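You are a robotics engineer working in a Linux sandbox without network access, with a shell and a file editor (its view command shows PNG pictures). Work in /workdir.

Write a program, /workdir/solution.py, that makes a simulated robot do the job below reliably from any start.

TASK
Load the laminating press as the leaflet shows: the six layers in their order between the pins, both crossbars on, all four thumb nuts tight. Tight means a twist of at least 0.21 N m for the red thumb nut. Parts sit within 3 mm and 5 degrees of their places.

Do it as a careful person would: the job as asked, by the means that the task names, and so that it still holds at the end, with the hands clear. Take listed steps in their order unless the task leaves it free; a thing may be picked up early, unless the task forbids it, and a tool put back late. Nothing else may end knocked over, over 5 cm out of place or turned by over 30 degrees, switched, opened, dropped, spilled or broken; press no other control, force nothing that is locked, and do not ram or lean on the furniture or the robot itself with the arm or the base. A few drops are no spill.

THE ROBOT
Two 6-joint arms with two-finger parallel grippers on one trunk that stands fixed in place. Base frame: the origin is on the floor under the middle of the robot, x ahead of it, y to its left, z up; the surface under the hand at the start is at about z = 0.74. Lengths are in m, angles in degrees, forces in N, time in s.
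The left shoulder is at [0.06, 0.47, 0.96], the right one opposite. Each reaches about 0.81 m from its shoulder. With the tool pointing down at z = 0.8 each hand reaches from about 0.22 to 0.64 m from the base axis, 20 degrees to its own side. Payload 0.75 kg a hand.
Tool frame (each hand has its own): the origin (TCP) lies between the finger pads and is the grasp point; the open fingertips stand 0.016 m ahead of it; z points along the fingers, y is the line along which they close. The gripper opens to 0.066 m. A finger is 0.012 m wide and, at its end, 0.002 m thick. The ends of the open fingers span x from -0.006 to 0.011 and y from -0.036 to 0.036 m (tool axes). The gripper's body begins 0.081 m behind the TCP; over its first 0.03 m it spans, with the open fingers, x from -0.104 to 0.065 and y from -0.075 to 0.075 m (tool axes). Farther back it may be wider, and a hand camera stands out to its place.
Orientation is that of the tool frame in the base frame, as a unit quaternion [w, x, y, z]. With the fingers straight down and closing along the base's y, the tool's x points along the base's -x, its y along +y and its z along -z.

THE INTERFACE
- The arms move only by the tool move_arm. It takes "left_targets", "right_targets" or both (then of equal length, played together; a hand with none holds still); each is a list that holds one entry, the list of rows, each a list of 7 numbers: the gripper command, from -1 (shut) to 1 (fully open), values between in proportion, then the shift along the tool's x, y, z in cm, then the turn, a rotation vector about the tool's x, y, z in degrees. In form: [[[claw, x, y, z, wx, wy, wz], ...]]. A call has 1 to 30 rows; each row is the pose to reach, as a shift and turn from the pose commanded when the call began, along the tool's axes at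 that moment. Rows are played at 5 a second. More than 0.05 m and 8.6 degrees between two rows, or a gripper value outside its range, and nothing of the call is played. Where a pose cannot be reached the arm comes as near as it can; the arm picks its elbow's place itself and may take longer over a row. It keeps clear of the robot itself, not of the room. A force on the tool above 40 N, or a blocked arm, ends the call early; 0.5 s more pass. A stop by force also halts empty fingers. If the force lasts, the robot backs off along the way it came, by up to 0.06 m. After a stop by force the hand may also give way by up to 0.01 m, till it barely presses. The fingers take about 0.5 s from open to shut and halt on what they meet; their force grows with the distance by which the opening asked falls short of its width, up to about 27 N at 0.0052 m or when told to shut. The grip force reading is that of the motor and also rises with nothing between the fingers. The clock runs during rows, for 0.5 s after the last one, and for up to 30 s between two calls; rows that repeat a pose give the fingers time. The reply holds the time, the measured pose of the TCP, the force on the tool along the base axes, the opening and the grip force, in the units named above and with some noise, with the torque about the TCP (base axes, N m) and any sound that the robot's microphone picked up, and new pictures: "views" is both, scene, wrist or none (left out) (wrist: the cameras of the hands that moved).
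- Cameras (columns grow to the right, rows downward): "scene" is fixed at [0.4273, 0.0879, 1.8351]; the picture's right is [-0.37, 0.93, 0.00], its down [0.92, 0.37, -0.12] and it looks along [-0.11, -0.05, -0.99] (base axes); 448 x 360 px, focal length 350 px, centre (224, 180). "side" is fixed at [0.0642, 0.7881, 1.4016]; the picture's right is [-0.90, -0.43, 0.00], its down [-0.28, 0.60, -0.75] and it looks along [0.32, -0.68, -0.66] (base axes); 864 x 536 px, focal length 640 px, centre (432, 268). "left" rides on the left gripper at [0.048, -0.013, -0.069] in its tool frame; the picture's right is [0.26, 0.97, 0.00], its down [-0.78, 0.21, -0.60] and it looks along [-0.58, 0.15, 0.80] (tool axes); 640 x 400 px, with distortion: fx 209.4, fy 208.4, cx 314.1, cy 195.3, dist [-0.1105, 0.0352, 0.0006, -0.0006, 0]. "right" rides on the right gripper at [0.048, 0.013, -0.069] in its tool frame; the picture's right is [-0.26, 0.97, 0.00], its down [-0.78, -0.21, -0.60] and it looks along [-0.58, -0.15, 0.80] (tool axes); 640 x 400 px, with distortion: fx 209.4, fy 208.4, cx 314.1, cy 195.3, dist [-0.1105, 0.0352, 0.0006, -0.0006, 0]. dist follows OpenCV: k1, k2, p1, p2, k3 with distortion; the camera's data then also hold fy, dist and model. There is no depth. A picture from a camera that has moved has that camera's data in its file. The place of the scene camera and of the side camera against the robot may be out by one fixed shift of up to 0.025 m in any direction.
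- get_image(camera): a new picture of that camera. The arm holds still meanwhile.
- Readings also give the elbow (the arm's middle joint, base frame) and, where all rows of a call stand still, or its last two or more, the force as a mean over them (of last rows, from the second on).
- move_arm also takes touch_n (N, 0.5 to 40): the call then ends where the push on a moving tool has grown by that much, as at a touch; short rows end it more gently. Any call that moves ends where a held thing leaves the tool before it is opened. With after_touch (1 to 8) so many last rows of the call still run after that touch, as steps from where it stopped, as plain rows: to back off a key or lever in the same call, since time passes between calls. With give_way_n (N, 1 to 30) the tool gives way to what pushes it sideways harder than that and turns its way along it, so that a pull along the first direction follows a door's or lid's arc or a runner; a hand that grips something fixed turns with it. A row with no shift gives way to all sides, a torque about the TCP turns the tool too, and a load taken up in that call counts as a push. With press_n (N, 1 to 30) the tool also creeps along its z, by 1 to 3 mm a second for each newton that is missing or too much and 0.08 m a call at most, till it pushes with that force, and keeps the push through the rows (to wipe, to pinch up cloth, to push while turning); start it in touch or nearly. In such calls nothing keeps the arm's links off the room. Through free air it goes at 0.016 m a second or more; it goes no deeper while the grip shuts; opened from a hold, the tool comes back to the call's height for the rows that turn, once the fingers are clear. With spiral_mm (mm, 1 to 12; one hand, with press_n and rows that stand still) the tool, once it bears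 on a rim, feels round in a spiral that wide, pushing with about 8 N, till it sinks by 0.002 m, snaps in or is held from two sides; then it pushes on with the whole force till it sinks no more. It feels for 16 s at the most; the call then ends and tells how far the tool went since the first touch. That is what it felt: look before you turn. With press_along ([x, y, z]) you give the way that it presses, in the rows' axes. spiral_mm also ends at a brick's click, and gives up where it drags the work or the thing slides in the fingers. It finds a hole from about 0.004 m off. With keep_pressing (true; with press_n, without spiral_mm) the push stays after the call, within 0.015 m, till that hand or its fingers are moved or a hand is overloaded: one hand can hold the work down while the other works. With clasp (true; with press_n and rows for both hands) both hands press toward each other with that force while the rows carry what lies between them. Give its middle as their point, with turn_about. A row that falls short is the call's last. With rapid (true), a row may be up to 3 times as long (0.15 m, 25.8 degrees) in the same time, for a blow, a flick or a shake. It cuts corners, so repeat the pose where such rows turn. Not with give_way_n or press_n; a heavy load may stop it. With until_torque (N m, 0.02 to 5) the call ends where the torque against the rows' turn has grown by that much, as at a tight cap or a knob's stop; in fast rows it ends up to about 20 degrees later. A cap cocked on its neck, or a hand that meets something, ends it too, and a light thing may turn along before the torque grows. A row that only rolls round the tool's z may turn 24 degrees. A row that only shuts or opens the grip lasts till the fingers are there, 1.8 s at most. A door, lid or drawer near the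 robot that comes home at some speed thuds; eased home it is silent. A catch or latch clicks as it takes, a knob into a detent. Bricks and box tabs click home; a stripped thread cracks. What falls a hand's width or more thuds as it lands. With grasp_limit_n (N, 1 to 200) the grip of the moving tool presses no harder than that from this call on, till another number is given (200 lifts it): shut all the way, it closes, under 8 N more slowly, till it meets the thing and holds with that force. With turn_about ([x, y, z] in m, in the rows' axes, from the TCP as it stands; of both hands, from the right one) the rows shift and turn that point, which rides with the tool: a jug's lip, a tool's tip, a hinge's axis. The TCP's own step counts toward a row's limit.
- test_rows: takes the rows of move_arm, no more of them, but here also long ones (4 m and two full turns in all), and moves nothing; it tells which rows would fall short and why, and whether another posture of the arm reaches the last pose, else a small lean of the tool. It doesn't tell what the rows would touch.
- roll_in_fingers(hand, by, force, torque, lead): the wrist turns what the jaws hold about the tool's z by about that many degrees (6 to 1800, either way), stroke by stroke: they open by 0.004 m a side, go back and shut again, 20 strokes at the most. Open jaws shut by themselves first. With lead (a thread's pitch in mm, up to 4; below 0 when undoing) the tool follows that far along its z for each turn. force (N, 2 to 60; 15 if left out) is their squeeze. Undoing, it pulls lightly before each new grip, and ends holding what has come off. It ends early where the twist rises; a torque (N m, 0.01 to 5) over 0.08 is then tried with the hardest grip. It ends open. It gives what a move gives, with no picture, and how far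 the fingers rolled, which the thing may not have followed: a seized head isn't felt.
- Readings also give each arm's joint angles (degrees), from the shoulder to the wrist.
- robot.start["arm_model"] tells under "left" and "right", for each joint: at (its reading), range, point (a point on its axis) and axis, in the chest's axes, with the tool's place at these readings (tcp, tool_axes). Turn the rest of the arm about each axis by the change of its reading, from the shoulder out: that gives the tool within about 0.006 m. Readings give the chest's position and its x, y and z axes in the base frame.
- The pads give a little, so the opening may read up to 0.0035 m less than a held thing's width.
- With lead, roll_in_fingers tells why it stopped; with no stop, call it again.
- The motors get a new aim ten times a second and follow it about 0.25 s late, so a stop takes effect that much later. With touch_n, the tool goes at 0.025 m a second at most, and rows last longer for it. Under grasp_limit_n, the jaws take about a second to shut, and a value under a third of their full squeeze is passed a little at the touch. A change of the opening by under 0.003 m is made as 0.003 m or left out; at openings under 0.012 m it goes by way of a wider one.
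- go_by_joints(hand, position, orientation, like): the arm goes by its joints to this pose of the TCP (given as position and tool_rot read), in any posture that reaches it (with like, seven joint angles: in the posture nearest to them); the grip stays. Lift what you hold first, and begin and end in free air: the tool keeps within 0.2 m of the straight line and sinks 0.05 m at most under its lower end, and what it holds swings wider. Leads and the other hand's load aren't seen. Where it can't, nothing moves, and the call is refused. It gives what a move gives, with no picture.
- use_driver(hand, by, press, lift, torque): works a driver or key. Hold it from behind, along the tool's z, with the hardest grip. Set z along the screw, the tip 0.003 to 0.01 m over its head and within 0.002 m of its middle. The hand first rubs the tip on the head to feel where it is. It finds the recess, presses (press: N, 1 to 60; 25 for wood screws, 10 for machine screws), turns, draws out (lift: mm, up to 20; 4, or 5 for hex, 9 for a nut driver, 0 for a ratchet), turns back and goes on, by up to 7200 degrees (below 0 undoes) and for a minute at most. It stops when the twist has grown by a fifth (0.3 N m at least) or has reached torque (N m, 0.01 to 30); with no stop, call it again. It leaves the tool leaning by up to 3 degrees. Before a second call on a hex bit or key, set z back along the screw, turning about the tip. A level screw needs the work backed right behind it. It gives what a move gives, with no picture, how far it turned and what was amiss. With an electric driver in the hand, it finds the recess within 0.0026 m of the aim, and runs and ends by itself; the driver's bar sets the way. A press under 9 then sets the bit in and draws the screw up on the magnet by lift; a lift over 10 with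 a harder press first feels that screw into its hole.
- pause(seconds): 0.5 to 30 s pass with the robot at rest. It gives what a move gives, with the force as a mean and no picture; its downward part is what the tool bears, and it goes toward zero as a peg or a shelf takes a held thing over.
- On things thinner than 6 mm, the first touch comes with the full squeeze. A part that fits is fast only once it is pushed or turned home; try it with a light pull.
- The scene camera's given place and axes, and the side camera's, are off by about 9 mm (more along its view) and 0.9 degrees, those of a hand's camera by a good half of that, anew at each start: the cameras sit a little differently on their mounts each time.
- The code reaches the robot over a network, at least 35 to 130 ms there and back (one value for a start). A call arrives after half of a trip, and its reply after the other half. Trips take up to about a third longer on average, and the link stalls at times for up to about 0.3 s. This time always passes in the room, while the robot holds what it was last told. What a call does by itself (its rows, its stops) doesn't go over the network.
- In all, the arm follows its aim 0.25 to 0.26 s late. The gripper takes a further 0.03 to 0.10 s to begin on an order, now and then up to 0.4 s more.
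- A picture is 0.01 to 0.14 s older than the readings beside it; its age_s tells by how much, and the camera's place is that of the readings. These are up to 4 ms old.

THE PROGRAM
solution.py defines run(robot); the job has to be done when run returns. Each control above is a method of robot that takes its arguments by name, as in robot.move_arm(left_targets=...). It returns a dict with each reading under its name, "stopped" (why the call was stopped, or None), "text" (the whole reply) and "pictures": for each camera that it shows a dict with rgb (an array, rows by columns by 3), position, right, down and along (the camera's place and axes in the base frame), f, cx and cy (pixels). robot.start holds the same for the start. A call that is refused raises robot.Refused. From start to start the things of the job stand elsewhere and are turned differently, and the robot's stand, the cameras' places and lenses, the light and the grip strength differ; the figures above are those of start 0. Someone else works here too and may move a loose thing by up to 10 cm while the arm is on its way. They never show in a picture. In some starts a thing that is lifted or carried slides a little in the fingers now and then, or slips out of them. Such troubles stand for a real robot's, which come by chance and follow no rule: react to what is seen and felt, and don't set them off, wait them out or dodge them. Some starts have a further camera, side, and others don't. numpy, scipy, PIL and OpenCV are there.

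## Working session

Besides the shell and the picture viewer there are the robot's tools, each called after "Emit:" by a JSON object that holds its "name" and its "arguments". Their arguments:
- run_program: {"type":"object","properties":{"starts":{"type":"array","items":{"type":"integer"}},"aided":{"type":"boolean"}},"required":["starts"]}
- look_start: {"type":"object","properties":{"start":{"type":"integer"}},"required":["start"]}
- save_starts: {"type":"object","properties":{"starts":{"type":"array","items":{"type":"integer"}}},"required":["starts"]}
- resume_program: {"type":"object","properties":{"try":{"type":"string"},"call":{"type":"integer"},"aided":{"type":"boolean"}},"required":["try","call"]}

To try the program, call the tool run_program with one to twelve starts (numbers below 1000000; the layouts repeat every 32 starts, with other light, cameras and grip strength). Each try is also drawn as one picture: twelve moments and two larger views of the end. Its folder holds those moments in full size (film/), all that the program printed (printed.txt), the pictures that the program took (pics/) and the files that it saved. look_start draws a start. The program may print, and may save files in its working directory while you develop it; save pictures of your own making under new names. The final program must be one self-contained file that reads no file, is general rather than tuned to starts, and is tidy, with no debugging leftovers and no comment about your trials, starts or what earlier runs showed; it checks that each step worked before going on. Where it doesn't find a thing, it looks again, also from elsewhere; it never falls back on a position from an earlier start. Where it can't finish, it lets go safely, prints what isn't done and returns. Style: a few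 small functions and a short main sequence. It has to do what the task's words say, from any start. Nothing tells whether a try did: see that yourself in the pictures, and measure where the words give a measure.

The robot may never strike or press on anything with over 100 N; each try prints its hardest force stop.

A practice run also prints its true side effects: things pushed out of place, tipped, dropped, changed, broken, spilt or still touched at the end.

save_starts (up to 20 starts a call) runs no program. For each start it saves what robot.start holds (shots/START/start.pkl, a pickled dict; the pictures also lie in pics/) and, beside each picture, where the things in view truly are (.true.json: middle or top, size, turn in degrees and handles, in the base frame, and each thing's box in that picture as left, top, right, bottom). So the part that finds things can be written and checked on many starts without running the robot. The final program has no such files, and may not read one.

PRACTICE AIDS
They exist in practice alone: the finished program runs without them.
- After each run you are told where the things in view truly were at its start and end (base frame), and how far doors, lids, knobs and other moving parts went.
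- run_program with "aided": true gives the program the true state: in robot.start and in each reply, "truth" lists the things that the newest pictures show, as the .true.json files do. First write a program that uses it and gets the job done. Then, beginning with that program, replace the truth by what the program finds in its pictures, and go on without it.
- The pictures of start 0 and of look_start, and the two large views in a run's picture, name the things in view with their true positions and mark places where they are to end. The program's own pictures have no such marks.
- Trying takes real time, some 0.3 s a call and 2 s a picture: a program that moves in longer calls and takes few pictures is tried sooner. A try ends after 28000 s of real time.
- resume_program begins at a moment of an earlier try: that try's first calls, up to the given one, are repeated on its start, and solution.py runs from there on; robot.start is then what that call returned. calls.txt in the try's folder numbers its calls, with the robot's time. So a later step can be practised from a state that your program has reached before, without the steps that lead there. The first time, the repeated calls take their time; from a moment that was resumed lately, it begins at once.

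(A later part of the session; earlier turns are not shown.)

```bash
cd /workdir && cat src/p1_geometry.py src/p2_vision.py
```

```text
"""Loads the laminating press: six layers, two crossbars, four thumb nuts.

The scene camera tells roughly where things are. Each hand's camera is calibrated on its own
fingers and on the press bed, and then measures parts by fitting their edges. Lengths are in
metres and angles in degrees. A pose is a 4 x 4 matrix; a thing's origin is the middle of its top
face, with x along its length.
"""
import contextlib
import itertools
from collections import namedtuple

import cv2
import numpy as np
from numpy.linalg import inv, norm
from scipy.optimize import least_squares
from scipy.spatial import ConvexHull
from scipy.spatial.transform import Rotation


class Trouble(Exception):
    """A step did not work."""


# ---------------------------------------------------------------- poses and solids

def shift(x=0.0, y=0.0, z=0.0):
    pose = np.eye(4)
    pose[:3, 3] = x, y, z
    return pose


def turn(x=0.0, y=0.0, z=0.0):
    pose = np.eye(4)
    pose[:3, :3] = cv2.Rodrigues(np.radians([x, y, z]))[0]
    return pose


def turn_of(pose):
    return Rotation.from_matrix(pose[:3, :3]).as_rotvec(degrees=True)


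def yaw_of(pose):
    return np.degrees(np.arctan2(pose[1, 0], pose[0, 0]))


def tilt_of(pose):
    return np.degrees(np.arccos(min(1.0, abs(pose[2, 2]))))


def level(pose, z):
    return shift(pose[0, 3], pose[1, 3], z) @ turn(z=yaw_of(pose))


def facing(pose, like):
    """Of the two poses of a symmetric thing the one that points like the other."""
    return pose @ turn(z=180 * (pose[:3, 0] @ like[:3, 0] < 0))


def nudge(pose, step):
    """The pose after a shift and a turn (six numbers) along its own axes."""
    return pose @ shift(*step[:3]) @ turn(*step[3:])


def gap(pose, other):
    """The nudge that leads from one pose to the other."""
    between = inv(pose) @ other
    return np.r_[between[:3, 3], turn_of(between)]


def apart(pose, other):
    """How far two poses differ, a degree counting as 2 mm."""
    return norm(gap(pose, other) * np.repeat([1, 0.002], 3))


def apply(pose, points):
    return np.asarray(points, float) @ pose[:3, :3].T + pose[:3, 3]


def wrap(angle, period=360):
    return (angle + period / 2) % period - period / 2


class Solid:
    """A convex piece: its planes, and points spaced along its edges."""

    def __init__(self, corners, spacing=0.002):
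        self.corners = corners = np.asarray(corners, float)
        hull = ConvexHull(corners)
        normals = hull.equations[:, :3]
        self.planes = np.unique(hull.equations.round(7), axis=0)
        rows = []
        for face, neighbours in enumerate(hull.neighbors):
            for k, other in enumerate(neighbours):
                if other > face and normals[face] @ normals[other] < 0.999:
                    a, b = corners[np.delete(hull.simplices[face], k)]
                    n = max(1, int(norm(b - a) / spacing))
                    rows += [(a + (b - a) * (i + 0.5) / n, (b - a) / n, normals[face], normals[other])
                             for i in range(n)]
        self.edges = np.array(rows).transpose(1, 0, 2)

    def outline(self, eye):
        """Points and directions of the silhouette and of the sharp edges that face the eye."""
        points, steps, first, second = self.edges
        a, b = ((eye - points) * first).sum(1), ((eye - points) * second).sum(1)
        seen = (a * b < 0) | ((np.minimum(a, b) > 0) & ((first * second).sum(1) < 0.3))
        return np.stack([points[seen], steps[seen]])

    def hides(self, eye, points, grown=-1e-4):
        a = self.planes[:, :3] @ eye + self.planes[:, 3] - grown
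        b = points @ self.planes[:, :3].T + self.planes[:, 3] - grown
        crossing = a / (a - b + 1e-15)
        entry, leaving = np.where(a > 0, crossing, 0).max(-1), np.where(b > 0, crossing, 1).min(-1)
        return ~((a > 0) & (b > 0)).any(-1) & (entry < leaving)

    def distance(self, points):
        return (points @ self.planes[:, :3].T + self.planes[:, 3]).max(-1)


def slab(length, width, thickness):
    return Solid(list(itertools.product((-length / 2, length / 2), (-width / 2, width / 2), (-thickness, 0))))


def post(x, y, *rings):
    """A round upright piece, given as rings of (height, radius)."""
    angles = np.radians(np.arange(0, 360, 12))
    return Solid([(x + r * np.cos(a), y + r * np.sin(a), z) for z, r in rings for a in angles])


# ---------------------------------------------------------------- the things of the job

TABLE = 0.74
BED_TOP = TABLE + 0.0305
STUD_TOP, PIN_TOP, POST_RADIUS = 0.089, 0.040, 0.004
STUDS = [(x, y) for x in (-0.055, 0.055) for y in (-0.05, 0.05)]
PINS = [(side * x, y) for side in (-1, 1) for x, y in ((0.083, -0.0296), (0.1046, 0), (0.083, 0.0296))]


def bed_solids():
    solids, r = [slab(0.2694, 0.1494, 0.0265)], POST_RADIUS
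    for x, y in STUDS:
        solids += [post(x, y, (0.001, 0.009), (0.00105, 0.009)), post(x, y, (0, r), (0.055, r)),
                   post(x, y, (0.055, r), (STUD_TOP - 0.001, r), (STUD_TOP, r - 0.001))]
    return solids + [post(x, y, (0, r), (PIN_TOP - 0.002, r), (PIN_TOP, r - 0.002)) for x, y in PINS]


class Thing:
    """A part. Its guides are the pins or studs of the bed, whose height is given."""

    def __init__(self, name, colour, size, solids=None, holes=(), guides=STUD_TOP):
        self.name, self.colour, self.size, self.guides = name, colour, np.array(size), guides
        self.solids = (solids or [slab(*size)]) + [post(x, 0, (0, r), (5e-5, r)) for x, r in holes]
        self.round, self.thin, self.is_layer = size[0] == size[1], size[2] < 0.006, guides == PIN_TOP
        self.covers = {"green", "plywood", "white", "black"} - {colour} if self.is_layer else ()  # may lie on it
        xs, ys = (np.linspace(-side / 2, side / 2, int(side / 0.004)) for side in size[:2])
        self.face = np.array(list(itertools.product(xs, ys, [0])))
        if self.round:
            self.face = self.face[norm(self.face, axis=1) < size[0] / 2]
        self.surface = np.vstack([self.face] + [solid.edges[0] for solid in self.solids])
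        self.pose = self.home = self.seat = None  # where it is, where it lay last, and where on the bed it sits
        self.handled = self.fell = self.lost = False
        self.turned = self.twist = 0.0

    def distance(self, other, pose=None):
        """About how far the other thing is from this one, here or at another pose."""
        points = apply(inv(self.pose if pose is None else pose) @ other.pose, other.surface)
        return self.solids[0].distance(points).min(initial=np.inf)


def layer(name, colour, thickness):
    return Thing(name, colour, (0.2, 0.05, thickness), guides=PIN_TOP)


def crossbar():
    return Thing("crossbar", "tan", (0.136, 0.028, 0.018), holes=[(-0.05, 0.0045), (0.05, 0.0045)])


def thumb_nut():
    head, collar = post(0, 0, (-0.012, 0.0159), (0, 0.0159)), post(0, 0, (-0.018, 0.009), (-0.012, 0.009))
    bore = post(0, 0, (-0.01805, 0.0042), (-0.018, 0.0042))
    return Thing("thumb nut", "red", (0.032, 0.032, 0.018), [head, collar, bore], [(0, 0.0042)])


def press_bed():
    return Thing("press bed", "brown", (0.27, 0.15, BED_TOP - TABLE), bed_solids())


def leaflet():
    return Thing("leaflet", "white", (0.42, 0.297, 0.002))


# ---------------------------------------------------------------- seeing

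# Brightness, redness and blueness against the table's (as logarithms), how much they vary,
# and how much glare of the lamps may lie on them.
COLOURS = {
    "table": ((-0.04, 0.0, 0.0), (0.12, 0.03, 0.035), 0),
    "floor": ((-0.15, 0.06, -0.19), (0.17, 0.03, 0.05), 0),
    "deep black": ((-1.05, 0.02, 0.0), (0.25, 0.05, 0.06), 0),
    "black": ((-0.55, 0.05, -0.035), (0.11, 0.03, 0.035), 0.25),
    "white": ((0.38, 0.0, 0.0), (0.09, 0.035, 0.05), 0),
    "green": ((-0.15, -0.20, -0.22), (0.20, 0.05, 0.05), 0.4),
    "plywood": ((0.26, 0.11, -0.22), (0.11, 0.035, 0.05), 0),
    "tan": ((0.03, 0.22, -0.42), (0.17, 0.04, 0.06), 0.2),
    "brown": ((-0.55, 0.29, -0.23), (0.16, 0.05, 0.055), 0.35),
    "red": ((-0.65, 0.85, -0.10), (0.30, 0.18, 0.10), 0.25),
}


def with_glare(colour, glare):
    green, red, blue = np.log(np.exp(2.2 * (colour[0] + np.r_[0, colour[1:]])) + glare * np.array([1, 1.1, 0.92])) / 2.2
    return np.float32([green, red - green, blue - green])


def sample(image, pixels):
    flat = np.asarray(pixels, np.float32).reshape(len(pixels), -1, 2)
    values = cv2.remap(image, flat, None, cv2.INTER_CUBIC, borderMode=cv2.BORDER_REPLICATE)
    return values.reshape(*pixels.shape[:-1], 3)


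def floor_grid(centre, half, z, cell):
    xs, ys = (np.arange(c - h, c + h, cell) for c, h in zip(centre, half))
    return np.stack(np.meshgrid(xs, ys, [z], indexing="ij"), -1)[:, :, 0]


def footprint(thing, yaw, cell, margin=0.0):
    """The thing's outline, turned and grown, as a mask on a floor grid."""
    n = int((norm(thing.size[:2] / 2 + margin) + 0.012) / cell)
    x, y = np.mgrid[-n:n + 1, -n:n + 1] * cell
    c, s = np.cos(np.radians(yaw)), np.sin(np.radians(yaw))
    if thing.round:
        return np.hypot(x, y) - thing.size[0] / 2 - margin
    return np.maximum(abs(c * x + s * y) - thing.size[0] / 2, abs(c * y - s * x) - thing.size[1] / 2) - margin


def correlate(image, mask, border=cv2.BORDER_CONSTANT):
    return cv2.filter2D(np.float32(image), -1, np.float32(mask), borderType=border)


class View:
    """A picture, the pose of its camera, and the solids (pose, solid) that block its sight."""

    def __init__(self, picture, pose, table_colour=0.0, blinds=()):
        self.picture, self.pose, self.table_colour, self.blinds = picture, pose, table_colour, list(blinds)
        self.rgb = cv2.GaussianBlur(np.float32(picture["rgb"]), (0, 0), 0.5)
        self.contrast = self.rgb @ np.float32([[0.33, 0.34, 0.33], [1, -1, 0], [0.4, 0.4, -0.8]]).T

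    def project(self, points):
        lens, local = self.picture, apply(inv(self.pose), points)
        x, y = np.moveaxis(local[..., :2] / np.maximum(local[..., 2:], 1e-3), -1, 0)
        k1, k2, p1, p2, k3 = lens.get("dist", np.zeros(5))
        r2 = x * x + y * y
        radial = 1 + r2 * (k1 + r2 * (k2 + r2 * k3))
        u = x * radial + 2 * p1 * x * y + p2 * (r2 + 2 * x * x)
        v = y * radial + 2 * p2 * x * y + p1 * (r2 + 2 * y * y)
        return np.stack([lens["f"] * u + lens["cx"], lens.get("fy", lens["f"]) * v + lens["cy"]], -1)

    def sees(self, points, others=(), margin=0.001):
        """Which of the points lie in the picture, with neither a blind nor another thing before them."""
        pixels = self.project(points)
        seen = (pixels > 2).all(-1) & (pixels < np.array(self.rgb.shape[1::-1]) - 3).all(-1)
        for pose, solid in self.blinds + [(other.pose, other.solids[0]) for other in others]:
            back = inv(pose)
            seen[seen] = ~solid.hides(apply(back, self.pose[:3, 3]), apply(back, points[seen]), margin)
        return seen

    def unclaimed(self, points, thing, others):
        """Which of the points are seen and are not in line with another thing of that thing's colour."""
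        eye = self.pose[:3, 3]
        return self.sees(eye + 2 * (points - eye), [other for other in others if other.colour == thing.colour], 0.004)

    def colours(self, points):
        red, green, blue = np.moveaxis(np.log(np.maximum(sample(self.rgb, self.project(points)), 4)), -1, 0)
        return np.stack([green, red - green, blue - green], -1) - np.float32(self.table_colour)

    def materials(self, points):
        """For each material, how likely it is that the picture shows it at these points."""
        colours, odds = self.colours(points), {}
        overexposed = sample(self.rgb, self.project(points))[..., :1] > 250
        reddest = colours + overexposed * np.float32([0, 0.15, 0])
        for name, (colour, spread, glare) in COLOURS.items():
            shades = [with_glare(colour, glare * share) for share in ((0, 0.3, 0.6, 1) if glare else (0,))]
            misses = [np.square(np.clip(shade, colours, reddest) - shade) @ np.float32(spread) ** -2 for shade in shades]
            odds[name] = (1 + np.min(misses, 0) / 6) ** -5
        odds["black"] += odds.pop("deep black")
        total = sum(odds.values()) + 0.002
        return {name: odd / total for name, odd in odds.items()}

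    def shows(self, thing, pose, others=()):
        """How much of what would be seen of the thing's top at that pose has the thing's colour and is no other's."""
        face, eye = thing.face, apply(inv(pose), self.pose[:3, 3])
        for solid in thing.solids[1:]:
            face = face[~solid.hides(eye, face)]
        points = apply(pose, face)
        own = self.materials(points)[thing.colour] * self.unclaimed(points, thing, others)
        return own.sum() / max(1, self.sees(points).sum())

    def balance(self, centre):
        """Takes the commonest greyish colour round a place as that of the table."""
        points = floor_grid(centre, (0.2, 0.35), TABLE, 0.005)
        colours = (self.colours(points) + self.table_colour)[self.sees(points)]
        colours = colours[(abs(colours[:, 1:]) < 0.2).all(1)]
        mode = np.median(colours, 0)
        for _ in range(10):
            mode = np.average(colours, 0, np.exp(-(((colours - mode) / (0.25, 0.05, 0.05)) ** 2).sum(1)))
        self.table_colour = mode

    def search(self, thing, centre, half, z, cell=0.002, covers=(), taken=()):
        """The level pose in an area at which the thing's outline best fits its colour, and a score."""
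        points = floor_grid(centre, np.add(half, thing.size[0] / 2 + 0.01), z, cell)
        seen, materials = self.sees(points), self.materials(points)
        own = materials[thing.colour] * self.unclaimed(points, thing, taken)
        foreign = (1 - own - 0.9 * sum(materials[name] for name in materials if name in covers)) * seen
        allowed = (abs(points[..., :2] - centre[:2]) <= half).all(-1)
        best = (-np.inf, None)
        for yaw in [0] if thing.round else range(0, 180, 3):
            outline = footprint(thing, yaw, cell)
            inside, rim = outline < 0, (outline > 0.001) & (outline < 0.009)
            score = correlate(own - foreign, inside / inside.sum()) - correlate(own, rim / rim.sum())
            at = np.unravel_index(np.where(allowed, score, -9).argmax(), score.shape)
            if score[at] > best[0]:
                best = score[at], shift(*points[at]) @ turn(z=yaw)
        return best[::-1]

    def edges_near(self, points, steps, reach):
        """For each point of an outline the picture's edge within reach: its pixel, normal and weight."""
        pixels = self.project(points)
        along = self.project(points + steps / 2) - self.project(points - steps / 2)
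        length = norm(along, axis=1) + 1e-9
        along /= length[:, None]
        normal = along[:, ::-1] * (1, -1)
        offsets = np.arange(-reach - 1, reach + 1.1, 0.5)
        line = pixels[:, None] + offsets[:, None] * normal[:, None]
        profile = sum(sample(self.contrast, line + side * along[:, None]) for side in (-1, 0, 1)) / 3
        slope, offsets = norm(profile[:, 2:] - profile[:, :-2], axis=2), offsets[2:-2]
        before, here, after = slope[:, :-2], slope[:, 1:-1], slope[:, 2:]
        merit = np.sqrt(here) * (here >= before) * (here > after) * np.exp(-(offsets / reach) ** 2)
        peak = np.arange(len(points)), merit.argmax(1)
        fine = 0.25 * (before - after)[peak] / ((before - 2 * here + after)[peak] - 1e-9)
        found = pixels + (offsets[peak[1]] + np.clip(fine, -0.25, 0.25))[:, None] * normal
        return found, normal, np.clip((here[peak] - 3) / 8, 0, 1) * (merit[peak] > 0), np.minimum(length / 3, 1)

    def outline(self, thing, pose, others):
        eye = apply(inv(pose), self.pose[:3, 3])
        points, steps = np.concatenate([solid.outline(eye) for solid in thing.solids], 1)
        seen = self.sees(apply(pose, points), others)
        for solid in thing.solids:
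            seen[seen] = ~solid.hides(eye, points[seen])
        return points[seen], steps[seen]

    def fit_outline(self, outline, pose, expected, spread, reaches):
        """Draws outline(pose) onto the picture's edges. Gives the pose and the share that lies on edges."""
        prior, small = np.diag(1 / np.square(spread)), np.repeat([1e-6, 1e-3], 3)
        for reach in reaches:
            points, steps = outline(pose)
            if len(points) < 10:
                return pose, 0.0
            found, normal, strength, length = self.edges_near(apply(pose, points), steps @ pose[:3, :3].T, reach)
            across = lambda at: (self.project(apply(at, points)) * normal).sum(1)
            rates = (np.array([across(nudge(pose, step)) for step in np.diag(small)]) - across(pose)).T / small
            for _ in range(4):
                miss = (found * normal).sum(1) - across(pose)
                weighted = rates.T * (strength * length / (1 + (miss / (0.4 * reach)) ** 2) ** 2 * (2 / reach) ** 2)
                self.certainty = weighted @ rates + prior
                pose = nudge(pose, np.linalg.solve(self.certainty, weighted @ miss + prior @ gap(pose, expected)))
        return pose, np.average((strength > 0.2) & (abs(miss) < 0.9), weights=length)

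    def fit(self, thing, expected, spread, others=(), guesses=(), reaches=(8, 5, 3, 2, 2)):
        """The thing's pose by its edges, tried from the expected pose and from further guesses."""
        fits = [self.fit_outline(lambda at: self.outline(thing, at, others), guess, expected, spread, reaches)
                for guess in [expected, *guesses]]
        return max(fits, key=lambda fit: fit[1])
```

```bash
cd /workdir && cat src/p3_arm.py src/p4_bench.py
```

```text
# ---------------------------------------------------------------- the arms

FULL_OPENING, FINGER_END = 0.066, 0.016
DOWN = turn(y=180)
LOWEST = np.array([-170, -100, 26, -100, 12, -170])
HIGHEST = np.array([170, 69, 152, 100, 122, 170])
AIM_LIMITS = LOWEST - (4, 3, 10, 30, 8, 4), HIGHEST + (4, 0.6, 6, 30, 3, 4)


def finger_edges(opening):
    """Points and directions of the fingers' silhouette in the hand's camera, in the tool frame."""
    lines = [((8.1, 0.1, 16), (-2.0, 0.1, 16), 8), ((8.1, 1.4, 16), (13.1, 17.3, -14), 20),
             ((-2.0, 0.1, 16), (-23.4, 6.1, -44), 40)]
    points = np.vstack([np.linspace(a, b, n + 2)[1:-1] for a, b, n in lines]) / 1000 + (0, opening / 2, 0)
    steps = np.vstack([[np.subtract(b, a) / n] * n for a, b, n in lines]) / 1000
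    return np.vstack([points, points * (1, -1, 1)]), np.vstack([steps, steps * (1, -1, 1)])


def finger_blind(side):
    """What a finger hides from the hand's camera."""
    corners = [(8, 0, 16), (-2, 0, 16), (9, 2, 16), (-29, 7.5, -60), (20, 7.5, -60), (15, 3, -14),
               (30, 60, -40), (-29, 60, -40), (30, 60, -60), (-29, 60, -60)]
    return Solid(np.multiply(corners, (0.001, 0.001 * side, 0.001)), spacing=1)


class Arm:
    """One arm. Poses are true ones: the readings, corrected by what the calibration found."""

    def __init__(self, robot, side):
        self.robot, self.side, self.sign = robot, side, 1 if side == "right" else -1
        model = robot.start["arm_model"][side]
        shoulder, elbow, wrist = np.array(model["point"])[[1, 3, 5]]
        self.shoulder = shoulder + np.round(robot.start["chest position"], 3)
        self.upper, self.forearm, self.hand = norm(elbow - shoulder), norm(wrist - elbow), norm(model["tcp"] - wrist)
        ahead, _, up = apply(turn(z=-self.sign * model["at"][0]), elbow - shoulder)
        self.kink = np.degrees(np.arctan2(ahead, up)) - model["at"][1]
        self.bias, self.drift, self.base = np.zeros(6), np.zeros(6), np.eye(4)
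        self.blinds = {side: finger_blind(side) for side in (-1, 1)}
        self.claw, self.table_colour = 1.0, 0.0
        self.load = self.grasp = None
        self.read(robot.start)
        self.aim = self.joints.copy()
        self.mount = self.finger_mount = inv(self.pose) @ camera_pose(robot.start["pictures"][side])

    def forward(self, joints):
        a, b, c, d, e, f = joints * np.array([self.sign, 1, 1, self.sign, 1, self.sign])
        return (shift(*self.shoulder) @ turn(z=a) @ turn(y=b + self.kink) @ shift(z=self.upper) @ turn(y=c - self.kink)
                @ shift(z=self.forearm) @ turn(z=d) @ turn(y=e) @ turn(z=f) @ shift(z=self.hand))

    def pose_at(self, joints):
        return self.base @ self.forward(joints + self.bias)

    def joints_for(self, pose):
        x, y, z = pose[:3, 3] - self.base[:3, 3] - self.hand * pose[:3, 2] - self.shoulder
        bend = np.arccos(np.clip((x * x + y * y + z * z - self.upper ** 2 - self.forearm ** 2)
                                 / (2 * self.upper * self.forearm), -1, 1))
        rise = np.arctan2(np.hypot(x, y), z) - np.arctan2(np.sin(bend), self.upper / self.forearm + np.cos(bend))
        swing, rise, bend = np.degrees([np.arctan2(y, x), rise, bend])
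        w = (turn(z=swing) @ turn(y=rise + bend)).T @ pose
        roll, twist = np.degrees([np.arctan2(w[1, 2], w[0, 2]), np.arctan2(w[2, 1], -w[2, 0])])
        pitch = np.degrees(np.arccos(np.clip(w[2, 2], -1, 1)))
        return np.array([self.sign * swing, rise - self.kink, bend + self.kink,
                         self.sign * roll, pitch, self.sign * twist]) - self.bias

    def reaches(self, pose):
        joints = self.joints_for(pose)
        return bool(((joints > LOWEST) & (joints < HIGHEST)).all())

    def read(self, reply):
        """Takes in a reply. The coarse joint readings are refined by the finer one of the position."""
        self.reply, self.opening = reply, reply[self.side + "_opening"]
        joints = np.delete(np.array(reply[self.side + "_joint angles"], float), 2)
        here = self.forward(joints)[:3, 3]
        rates = np.array([self.forward(joints + step)[:3, 3] - here for step in np.eye(6) * 0.01]).T / 0.01
        miss = reply[self.side + "_position"] - here
        self.joints = joints + rates.T @ np.linalg.solve(rates @ rates.T + np.eye(3) * 2e-5, miss)
        self.pose = self.pose_at(self.joints)

    def play(self, aims, **options):
        """Sends joint aims as rows. Tells whether they all ran."""
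        for first in range(0, len(aims), 30):
            part, origin = aims[first:first + 30], self.forward(self.aim)
            rows = [[self.claw, *(gap(origin, self.forward(aim)) * np.repeat([100, 1], 3)).tolist()] for aim in part]
            reply = self.robot.move_arm(**{self.side + "_targets": [rows]}, **options)
            self.read(reply)
            self.aim = part[-1]
            if reply["stopped"] or "out of reach" in reply["text"]:
                self.aim = self.joints.copy()
                return False
        return True

    def anchor(self):
        """Orders the present pose outright, so that the pose from which rows count is known exactly."""
        pose = self.forward(self.aim)
        rotation = np.roll(Rotation.from_matrix(pose[:3, :3]).as_quat(), 1)
        self.read(self.robot.go_by_joints(hand=self.side, position=pose[:3, 3].tolist(), orientation=rotation.tolist(),
                                          like=np.insert(self.aim, 2, 0).tolist()))

    def lag(self, joints, way):
        """How far sag and friction keep the joints from their aims when they move that way (-1, 0 or 1)."""
        radius = norm((self.forward(joints)[:3, 3] - self.shoulder)[:2])
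        sag = np.array([0, 3.2 * radius - 0.2, 0.4, 0, 0, -0.05])
        return self.drift + sag - way * np.array([0.14, 1.9 * radius + 0.18, 0.38, 0.15, 0.26, 0.17])

    def follow(self, path, rest=1, **options):
        """Goes through joint angles, leading each joint by its lag. Tells which joints were to move."""
        aims, reached, way = [self.aim], self.joints.copy(), np.zeros(6)
        for joints in path:
            moving = abs(joints - reached) > 0.04
            way[moving], reached[moving] = np.sign(joints - reached)[moving], joints[moving]
            aim = np.clip(reached - self.lag(reached, way), *AIM_LIMITS)
            step = gap(self.forward(aims[-1]), self.forward(aim))
            aims += list(np.linspace(aims[-1], aim, 2 + int(max(norm(step[:3]) / 0.045, norm(step[3:]) / 8)))[1:])
        if not self.play(aims[1:] + aims[-1:] * rest, **options):
            raise Trouble(f"the {self.side} arm was stopped on its way")
        return way != 0

    def path_to(self, pose, speed):
        """Joint angles along an arc round the shoulder, eased at both ends."""
        def polar(of):
            x, y, z = of[:3, 3] - self.shoulder
            swing = np.degrees(np.arctan2(y, x))
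            return np.r_[swing, np.hypot(x, y), z, apply(turn(z=-swing), of[:3, 2])]

        first, last = np.r_[polar(self.pose), self.joints[5]], np.r_[polar(pose), self.joints_for(pose)[5]]
        travel = norm(pose[:3, 3] - self.pose[:3, 3]) / (0.2 * speed)
        rows = int(np.ceil(1.5 * max(travel, (abs(last - first)[[0, 6]].sum() + 60 * norm((last - first)[3:6])) / 10)))
        path = []
        for share in (1 - np.cos(np.linspace(0, np.pi, rows + 1)[1:])) / 2:
            swing, radius, height, *axis, twist = first + (last - first) * share
            frame = shift(radius, 0, height)
            frame[:3, 2] = axis / norm(axis)
            path.append(np.r_[self.joints_for(shift(*self.shoulder) @ turn(z=swing) @ frame)[:5], twist])
        return path

    def move(self, pose, speed=0.2):
        if speed > 0.05:
            self.drift = np.zeros(6)
        self.follow(self.path_to(pose, speed), rest=1 if speed > 0.05 else 4)

    def trimmed(self, pose):
        """Joint angles that bring the tool over the pose by the wrist alone, which has the least friction."""
        def place(at):
            return np.r_[at[:2, 3] + FINGER_END * at[:2, 2], turn_of(at @ inv(pose))[2]]

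        wrist = np.eye(6)[3:]
        rates = np.array([place(self.pose_at(self.joints + step)) - place(self.pose) for step in wrist]).T
        return self.joints + np.clip(np.linalg.solve(rates, place(pose) - place(self.pose)), -2, 2) @ wrist

    def settle(self, pose, within=0.0005):
        """Corrects until the tool is at the pose."""
        for _ in range(10):
            miss = gap(self.pose, pose)
            offset = (pose - self.pose)[:3] @ (0, 0, FINGER_END, 1)
            if norm(offset[:2]) > 0.002 or abs(offset[2]) > 0.0008 + within or norm(miss[3:5]) > 0.8:
                joints = self.joints_for(pose)
            elif norm(offset[:2]) > within or abs(miss[5]) > 500 * within:
                joints = self.trimmed(pose)
            else:
                return
            moved = self.follow(np.linspace(self.joints, joints, 3)[1:], rest=4)
            self.drift += 0.4 * moved * np.clip(self.joints - joints, -0.3, 0.3)

    def relax(self):
        """Aims at the present pose, so that the arm neither pushes nor creeps."""
        self.follow([self.joints])

    def roll(self, angle):
        """Turns the last joint to that angle, clockwise seen from above. Gives the twist that it meets."""
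        last = np.r_[self.aim[:5], self.sign * angle]
        aims = np.linspace(self.aim, last, 2 + int(norm(last - self.aim) / 23))
        if not self.play([*aims[1:], last], until_torque=0.6):
            raise Trouble(f"the {self.side} wrist was stopped")
        return self.reply[self.side + "_ft_torque"][2]

    def wiggle(self):
        """Circles the wrist a little, so that a part that bears on a rim finds its way in."""
        self.play([self.aim + 0.8 * np.sin(t / 6) * np.r_[0, 0, 0, np.cos(t), np.sin(t), np.sin(1.7 * t)]
                   for t in np.linspace(0, 6 * np.pi, 25)] + [self.aim] * 2)

    def grip(self, opening, force=200):
        self.claw = float(np.clip(2 * opening / FULL_OPENING - 1, -1, 1))
        for _ in range(3):
            self.play([self.aim] * (1 if opening else 2), grasp_limit_n=force)
            if abs(self.opening - opening) < 0.003 or self.reply[self.side + "_gripper_force"] > 6:
                return

    def look(self):
        reply = self.robot.get_image(camera=self.side)
        blinds = [(self.pose @ shift(y=side * self.opening / 2), solid) for side, solid in self.blinds.items()]
        return View(reply["pictures"][self.side], self.pose @ self.mount, self.table_colour, blinds)


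def camera_pose(picture):
    pose = shift(*picture["position"])
    pose[:3, :3] = Rotation.from_matrix(np.c_[picture["right"], picture["down"], picture["along"]]).as_matrix()
    return pose


def upright(arm, x, y, z, twist=0.0):
    """The tool pointing down at a place, with the arm's last joint at about that angle."""
    swing = np.degrees(np.arctan2(y - arm.shoulder[1], x - arm.shoulder[0]))
    return shift(x, y, z) @ turn(z=swing - arm.sign * twist) @ DOWN


def park(arm):
    """Takes the arm up and out to its side, where it hides nothing."""
    aside = upright(arm, arm.shoulder[0] + 0.03, arm.shoulder[1] - arm.sign * 0.3, TABLE + 0.28)
    if norm(arm.pose[:3, 3] - aside[:3, 3]) > 0.06:
        arm.move(aside)
        arm.anchor()


# ---------------------------------------------------------------- calibration

# How far short of the bed and how high above the table the hand is, and how far it is twisted.
VIEWPOINTS = [(0.06, 0.25, 0), (0.08, 0.19, -50), (0, 0.23, -130), (0.14, 0.18, 0), (0, 0.23, 130), (0.02, 0.18, 60)]


def find_mount(arm, view):
    """Where the camera sits on the hand, by the fingers in its picture, and how well they fit."""
    edges, spread = finger_edges(arm.opening), np.repeat([0.01, 0.5], 3)
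    fits = [view.fit_outline(lambda _: edges, arm.pose @ shift(*offset), arm.pose, spread, (12, 8, 5, 3, 2))
            for offset in itertools.product((-0.006, 0, 0.006), repeat=3)]
    tool, share = max(fits, key=lambda fit: fit[1])
    return inv(tool) @ view.pose, share


def solve_errors(arm, bed, sightings):
    """Finds the joint offsets, base shift and camera mount that explain the sightings of the bed."""
    def misses(errors):
        arm.bias, arm.base, arm.mount = errors[:6], shift(*errors[6:9]), nudge(np.eye(4), errors[9:]) @ arm.finger_mount
        return np.concatenate([weight @ gap(seen, inv(arm.pose_at(joints) @ arm.mount) @ bed.pose)
                               for joints, seen, weight in sightings] + [errors / spread])

    spread = np.array([1.5, 0.4, 0.4, 3, 3, 3, 0.03, 0.03, 0.004, 0.0002, 0.0002, 0.0003, 0.2, 0.2, 0.2])
    misses(least_squares(misses, np.zeros(15), x_scale=spread, loss="soft_l1").x)
    arm.pose = arm.pose_at(arm.joints)


def sight_bed(arm, view, bed, guess):
    """The joint angles, the bed's pose before the camera and the weight of that; None if it is not made out."""
    steps = np.random.default_rng(0).normal(size=(4, 6)) * np.repeat([0.003, 1.5], 3)
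    seen, share = view.fit(bed, guess, np.repeat([0.02, 4], 3), guesses=[nudge(guess, step) for step in steps],
                           reaches=(12, 8, 6, 4, 3, 3, 2, 2))
    note('calib', arm.side, round(share, 2), gap(bed.pose, seen))  #DBG
    if share < 0.55:
        return None
    doubt = inv(view.certainty) + np.diag(np.repeat([0.0003, 0.12], 3) ** 2)
    return arm.joints, inv(view.pose) @ seen, np.linalg.cholesky(inv(doubt)).T


def calibrate(arm, bed):
    """Looks at the bed with the wrist turned in several ways and learns the arm's errors from it."""
    toward = bed.pose[:2, 3] - arm.shoulder[:2]
    sightings, mounts = [], []
    for back, height, twist in VIEWPOINTS:
        x, y = arm.shoulder[:2] + arm.base[:2, 3] + toward / norm(toward) * (min(norm(toward), 0.55) - back)
        arm.move(upright(arm, x, y, TABLE + height, twist))
        view, guess = arm.look(), bed.pose
        if len(mounts) < 3:
            mounts.append(find_mount(arm, view))
            arm.finger_mount, _ = max(mounts, key=lambda mount: mount[1])
        if not sightings:
            view.balance((x, y))
            arm.table_colour = view.table_colour
            guess = facing(view.search(bed, guess[:2, 3], (0.09, 0.09), BED_TOP, 0.003)[0], guess)
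        sighting = sight_bed(arm, view, bed, guess)
        if sighting:
            sightings.append(sighting)
            solve_errors(arm, bed, sightings)
    note('bias', arm.bias, arm.base[:3, 3], gap(arm.finger_mount, arm.mount), [round(m[1], 2) for m in mounts])  #DBG
    if len(sightings) < 3:
        raise Trouble(f"the {arm.side} hand's camera does not make out the press bed")


# ---------------------------------------------------------------- the bench

MIDDLE, HALF, CELL = np.array([0.5, 0.0]), np.array([0.45, 0.75]), 0.002
REST_TOP, CARRY_HEIGHT = TABLE + 0.014, BED_TOP + STUD_TOP + 0.042


def cells(points):
    """Indices into the maps of the table."""
    index = np.rint((points[..., :2] - MIDDLE + HALF) / CELL).astype(int)
    return tuple(np.moveaxis(np.clip(index, 0, np.rint(2 * HALF / CELL).astype(int) - 1), -1, 0))


def height_map(things):
    heights = np.full(np.rint(2 * HALF / CELL).astype(int), TABLE - 0.008)
    for thing in things:
        points = apply(thing.pose, thing.surface)
        np.maximum.at(heights, cells(points), points[:, 2])
    return cv2.dilate(heights, np.ones((3, 3)))


def beside(thing, points, margin):
    """Which of the points lie over or under the thing or within a margin of that."""
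    return (abs(apply(inv(thing.pose), points)[..., :2]) < thing.size[:2] / 2 + margin).all(-1)


def bare_table(view):
    """A map of where the picture shows the table itself."""
    points = floor_grid(MIDDLE, HALF, TABLE, CELL)
    return cv2.medianBlur(np.uint8((view.materials(points)["table"] > 0.3) & view.sees(points)), 5) > 0


def find_leaflet(view):
    """The pose of the leaning sheet, from the near edge of the largest white patch."""
    points = floor_grid(MIDDLE, HALF, TABLE, CELL)
    white = np.uint8((view.materials(points)["white"] > 0.5) & view.sees(points))
    patches, _ = cv2.findContours(white, cv2.RETR_EXTERNAL, cv2.CHAIN_APPROX_SIMPLE)
    patch = max(patches, key=cv2.contourArea, default=np.int32([[0, 0]]))
    corners = cv2.approxPolyDP(cv2.convexHull(patch), 4, True)[:, 0, ::-1] * CELL + MIDDLE - HALF
    sides = [(a, b) for a, b in zip(corners, np.roll(corners, 1, 0)) if abs(a - b)[1] > 0.15]
    if not sides:
        raise Trouble("the leaflet is not in sight")
    left, right = sorted(min(sides, key=lambda side: sum(side)[0]), key=lambda corner: -corner[1])
    foot = shift(*(left + right) / 2, TABLE) @ turn(z=np.degrees(np.arctan2(*(right - left)[::-1])))
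    return foot @ turn(x=63) @ shift(y=0.1485)


def seems_unmoved(view, part, others):
    if view.sees(apply(part.pose, part.face)).mean() < 0.8:
        return True
    pose, score = view.search(part, part.pose[:2, 3], (0.012, 0.012), part.pose[2, 3], 0.003, part.covers, others)
    return score > 0.3 and (part.round or abs(wrap(yaw_of(pose) - yaw_of(part.pose), 180)) < 8)


class Bench:
    """The arms, and the things where they were seen last."""

    def __init__(self, robot, parts):
        self.robot, self.arms = robot, [Arm(robot, "left"), Arm(robot, "right")]
        self.bed, self.leaflet, self.parts = press_bed(), leaflet(), parts
        self.rails = Thing("rests", "tan", (0.01, 0.01, 0.01))
        self.rails.pose = np.eye(4)
        self.scene_pose = None
        self.bare = self.smooth = True  # maps of where the table is empty, and where only loose parts are on it
        self.outskirts = False  # a map of the empty table that the hands' cameras have seen

    def loose(self):
        return [part for part in self.parts if part.seat is None and part.pose is not None]

    def seated(self):
        return [part for part in self.parts if part.seat is not None]

    def all_but(self, *left_out):
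        things = [self.bed, self.leaflet, self.rails, *self.loose(), *self.seated()]
        return [thing for thing in things if thing not in left_out]

    def set_bed(self, pose):
        self.bed.pose = pose
        for part in self.seated():
            part.pose = pose @ part.seat

    def make_way(self, arm=None):
        """Parks every arm but that one."""
        for other in self.arms:
            if other is not arm:
                park(other)

    def survey(self):
        """Finds everything anew with the scene camera."""
        self.make_way()
        picture = self.robot.get_image(camera="scene")["pictures"]["scene"]
        view = View(picture, camera_pose(picture) if self.scene_pose is None else self.scene_pose)
        view.balance(MIDDLE)
        self.leaflet.pose = find_leaflet(view)
        view.blinds = [(self.leaflet.pose @ shift(z=0.02), self.leaflet.solids[0])]
        self.survey_bed(view)
        self.survey_parts(view)
        points = floor_grid(MIDDLE, HALF, TABLE, CELL)
        self.bare = np.where(view.sees(points), bare_table(view), self.outskirts)
        under_parts = view.sees(points) & ~view.sees(points, self.loose(), 0.012)
        self.smooth = np.where(beside(self.bed, points, 0.01), self.smooth, self.bare | under_parts)

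    def survey_parts(self, view):
        """Looks for each loose part where it was, and then everywhere for those that are not there."""
        top = max([0] + [part.seat[2, 3] for part in self.seated() if part.is_layer])
        found = [part for part in self.seated() if part.seat[2, 3] >= top]
        for part in self.loose():
            if not part.fell and seems_unmoved(view, part, found):
                found.append(part)
        for part in self.parts:
            if part.seat is None and part not in found and not part.lost:
                height = (REST_TOP if part.is_layer else TABLE) + part.size[2]
                pose, score = view.search(part, MIDDLE, (0.3, 0.6), height, 0.003, part.covers, found)
                note('scene', part.name, pose, score)  #DBG
                if score > 0.03:
                    part.pose = pose
                    found.append(part)

    def survey_bed(self, view):
        guess, score = view.search(self.bed, MIDDLE - (0.08, 0), (0.2, 0.35), BED_TOP, 0.003,
                                   {part.colour for part in self.seated()})
        pose, share = view.fit(self.bed, guess, (0.02, 0.02, 0.02, 0.1, 0.1, 5), reaches=(4, 3, 2, 2))
        note('scene bed', pose, score, share)  #DBG
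        if score < 0.15 and share < 0.6:
            raise Trouble("the press bed is not in sight")
        if self.scene_pose is None:
            view.pose = self.scene_pose = shift(z=BED_TOP - pose[2, 3]) @ view.pose
        self.set_bed(facing(level(pose, BED_TOP), pose if self.bed.pose is None else self.bed.pose))

    def track_bed(self, view, *held):
        """Measures the bed in a hand's picture, searching for it if it has been moved."""
        expected, others = level(self.bed.pose, BED_TOP), [*self.seated(), *held]
        for reaches in ((6, 4, 3, 2, 2), (14, 10, 6, 4, 3, 2, 2)):
            self.set_bed(expected)
            pose, share = view.fit(self.bed, expected, (0.01, 0.01, 0.002, 0.4, 0.4, 3), others, reaches=reaches)
            note('  bed', gap(expected, pose) * MM, share)  #DBG
            if share > 0.55:
                return self.set_bed(pose)
            colours = {part.colour for part in others}
            guess, _ = view.search(self.bed, expected[:2, 3], (0.12, 0.12), BED_TOP, 0.003, colours)
            expected = facing(guess, expected)
        raise Trouble("the press bed is not where it was")
```

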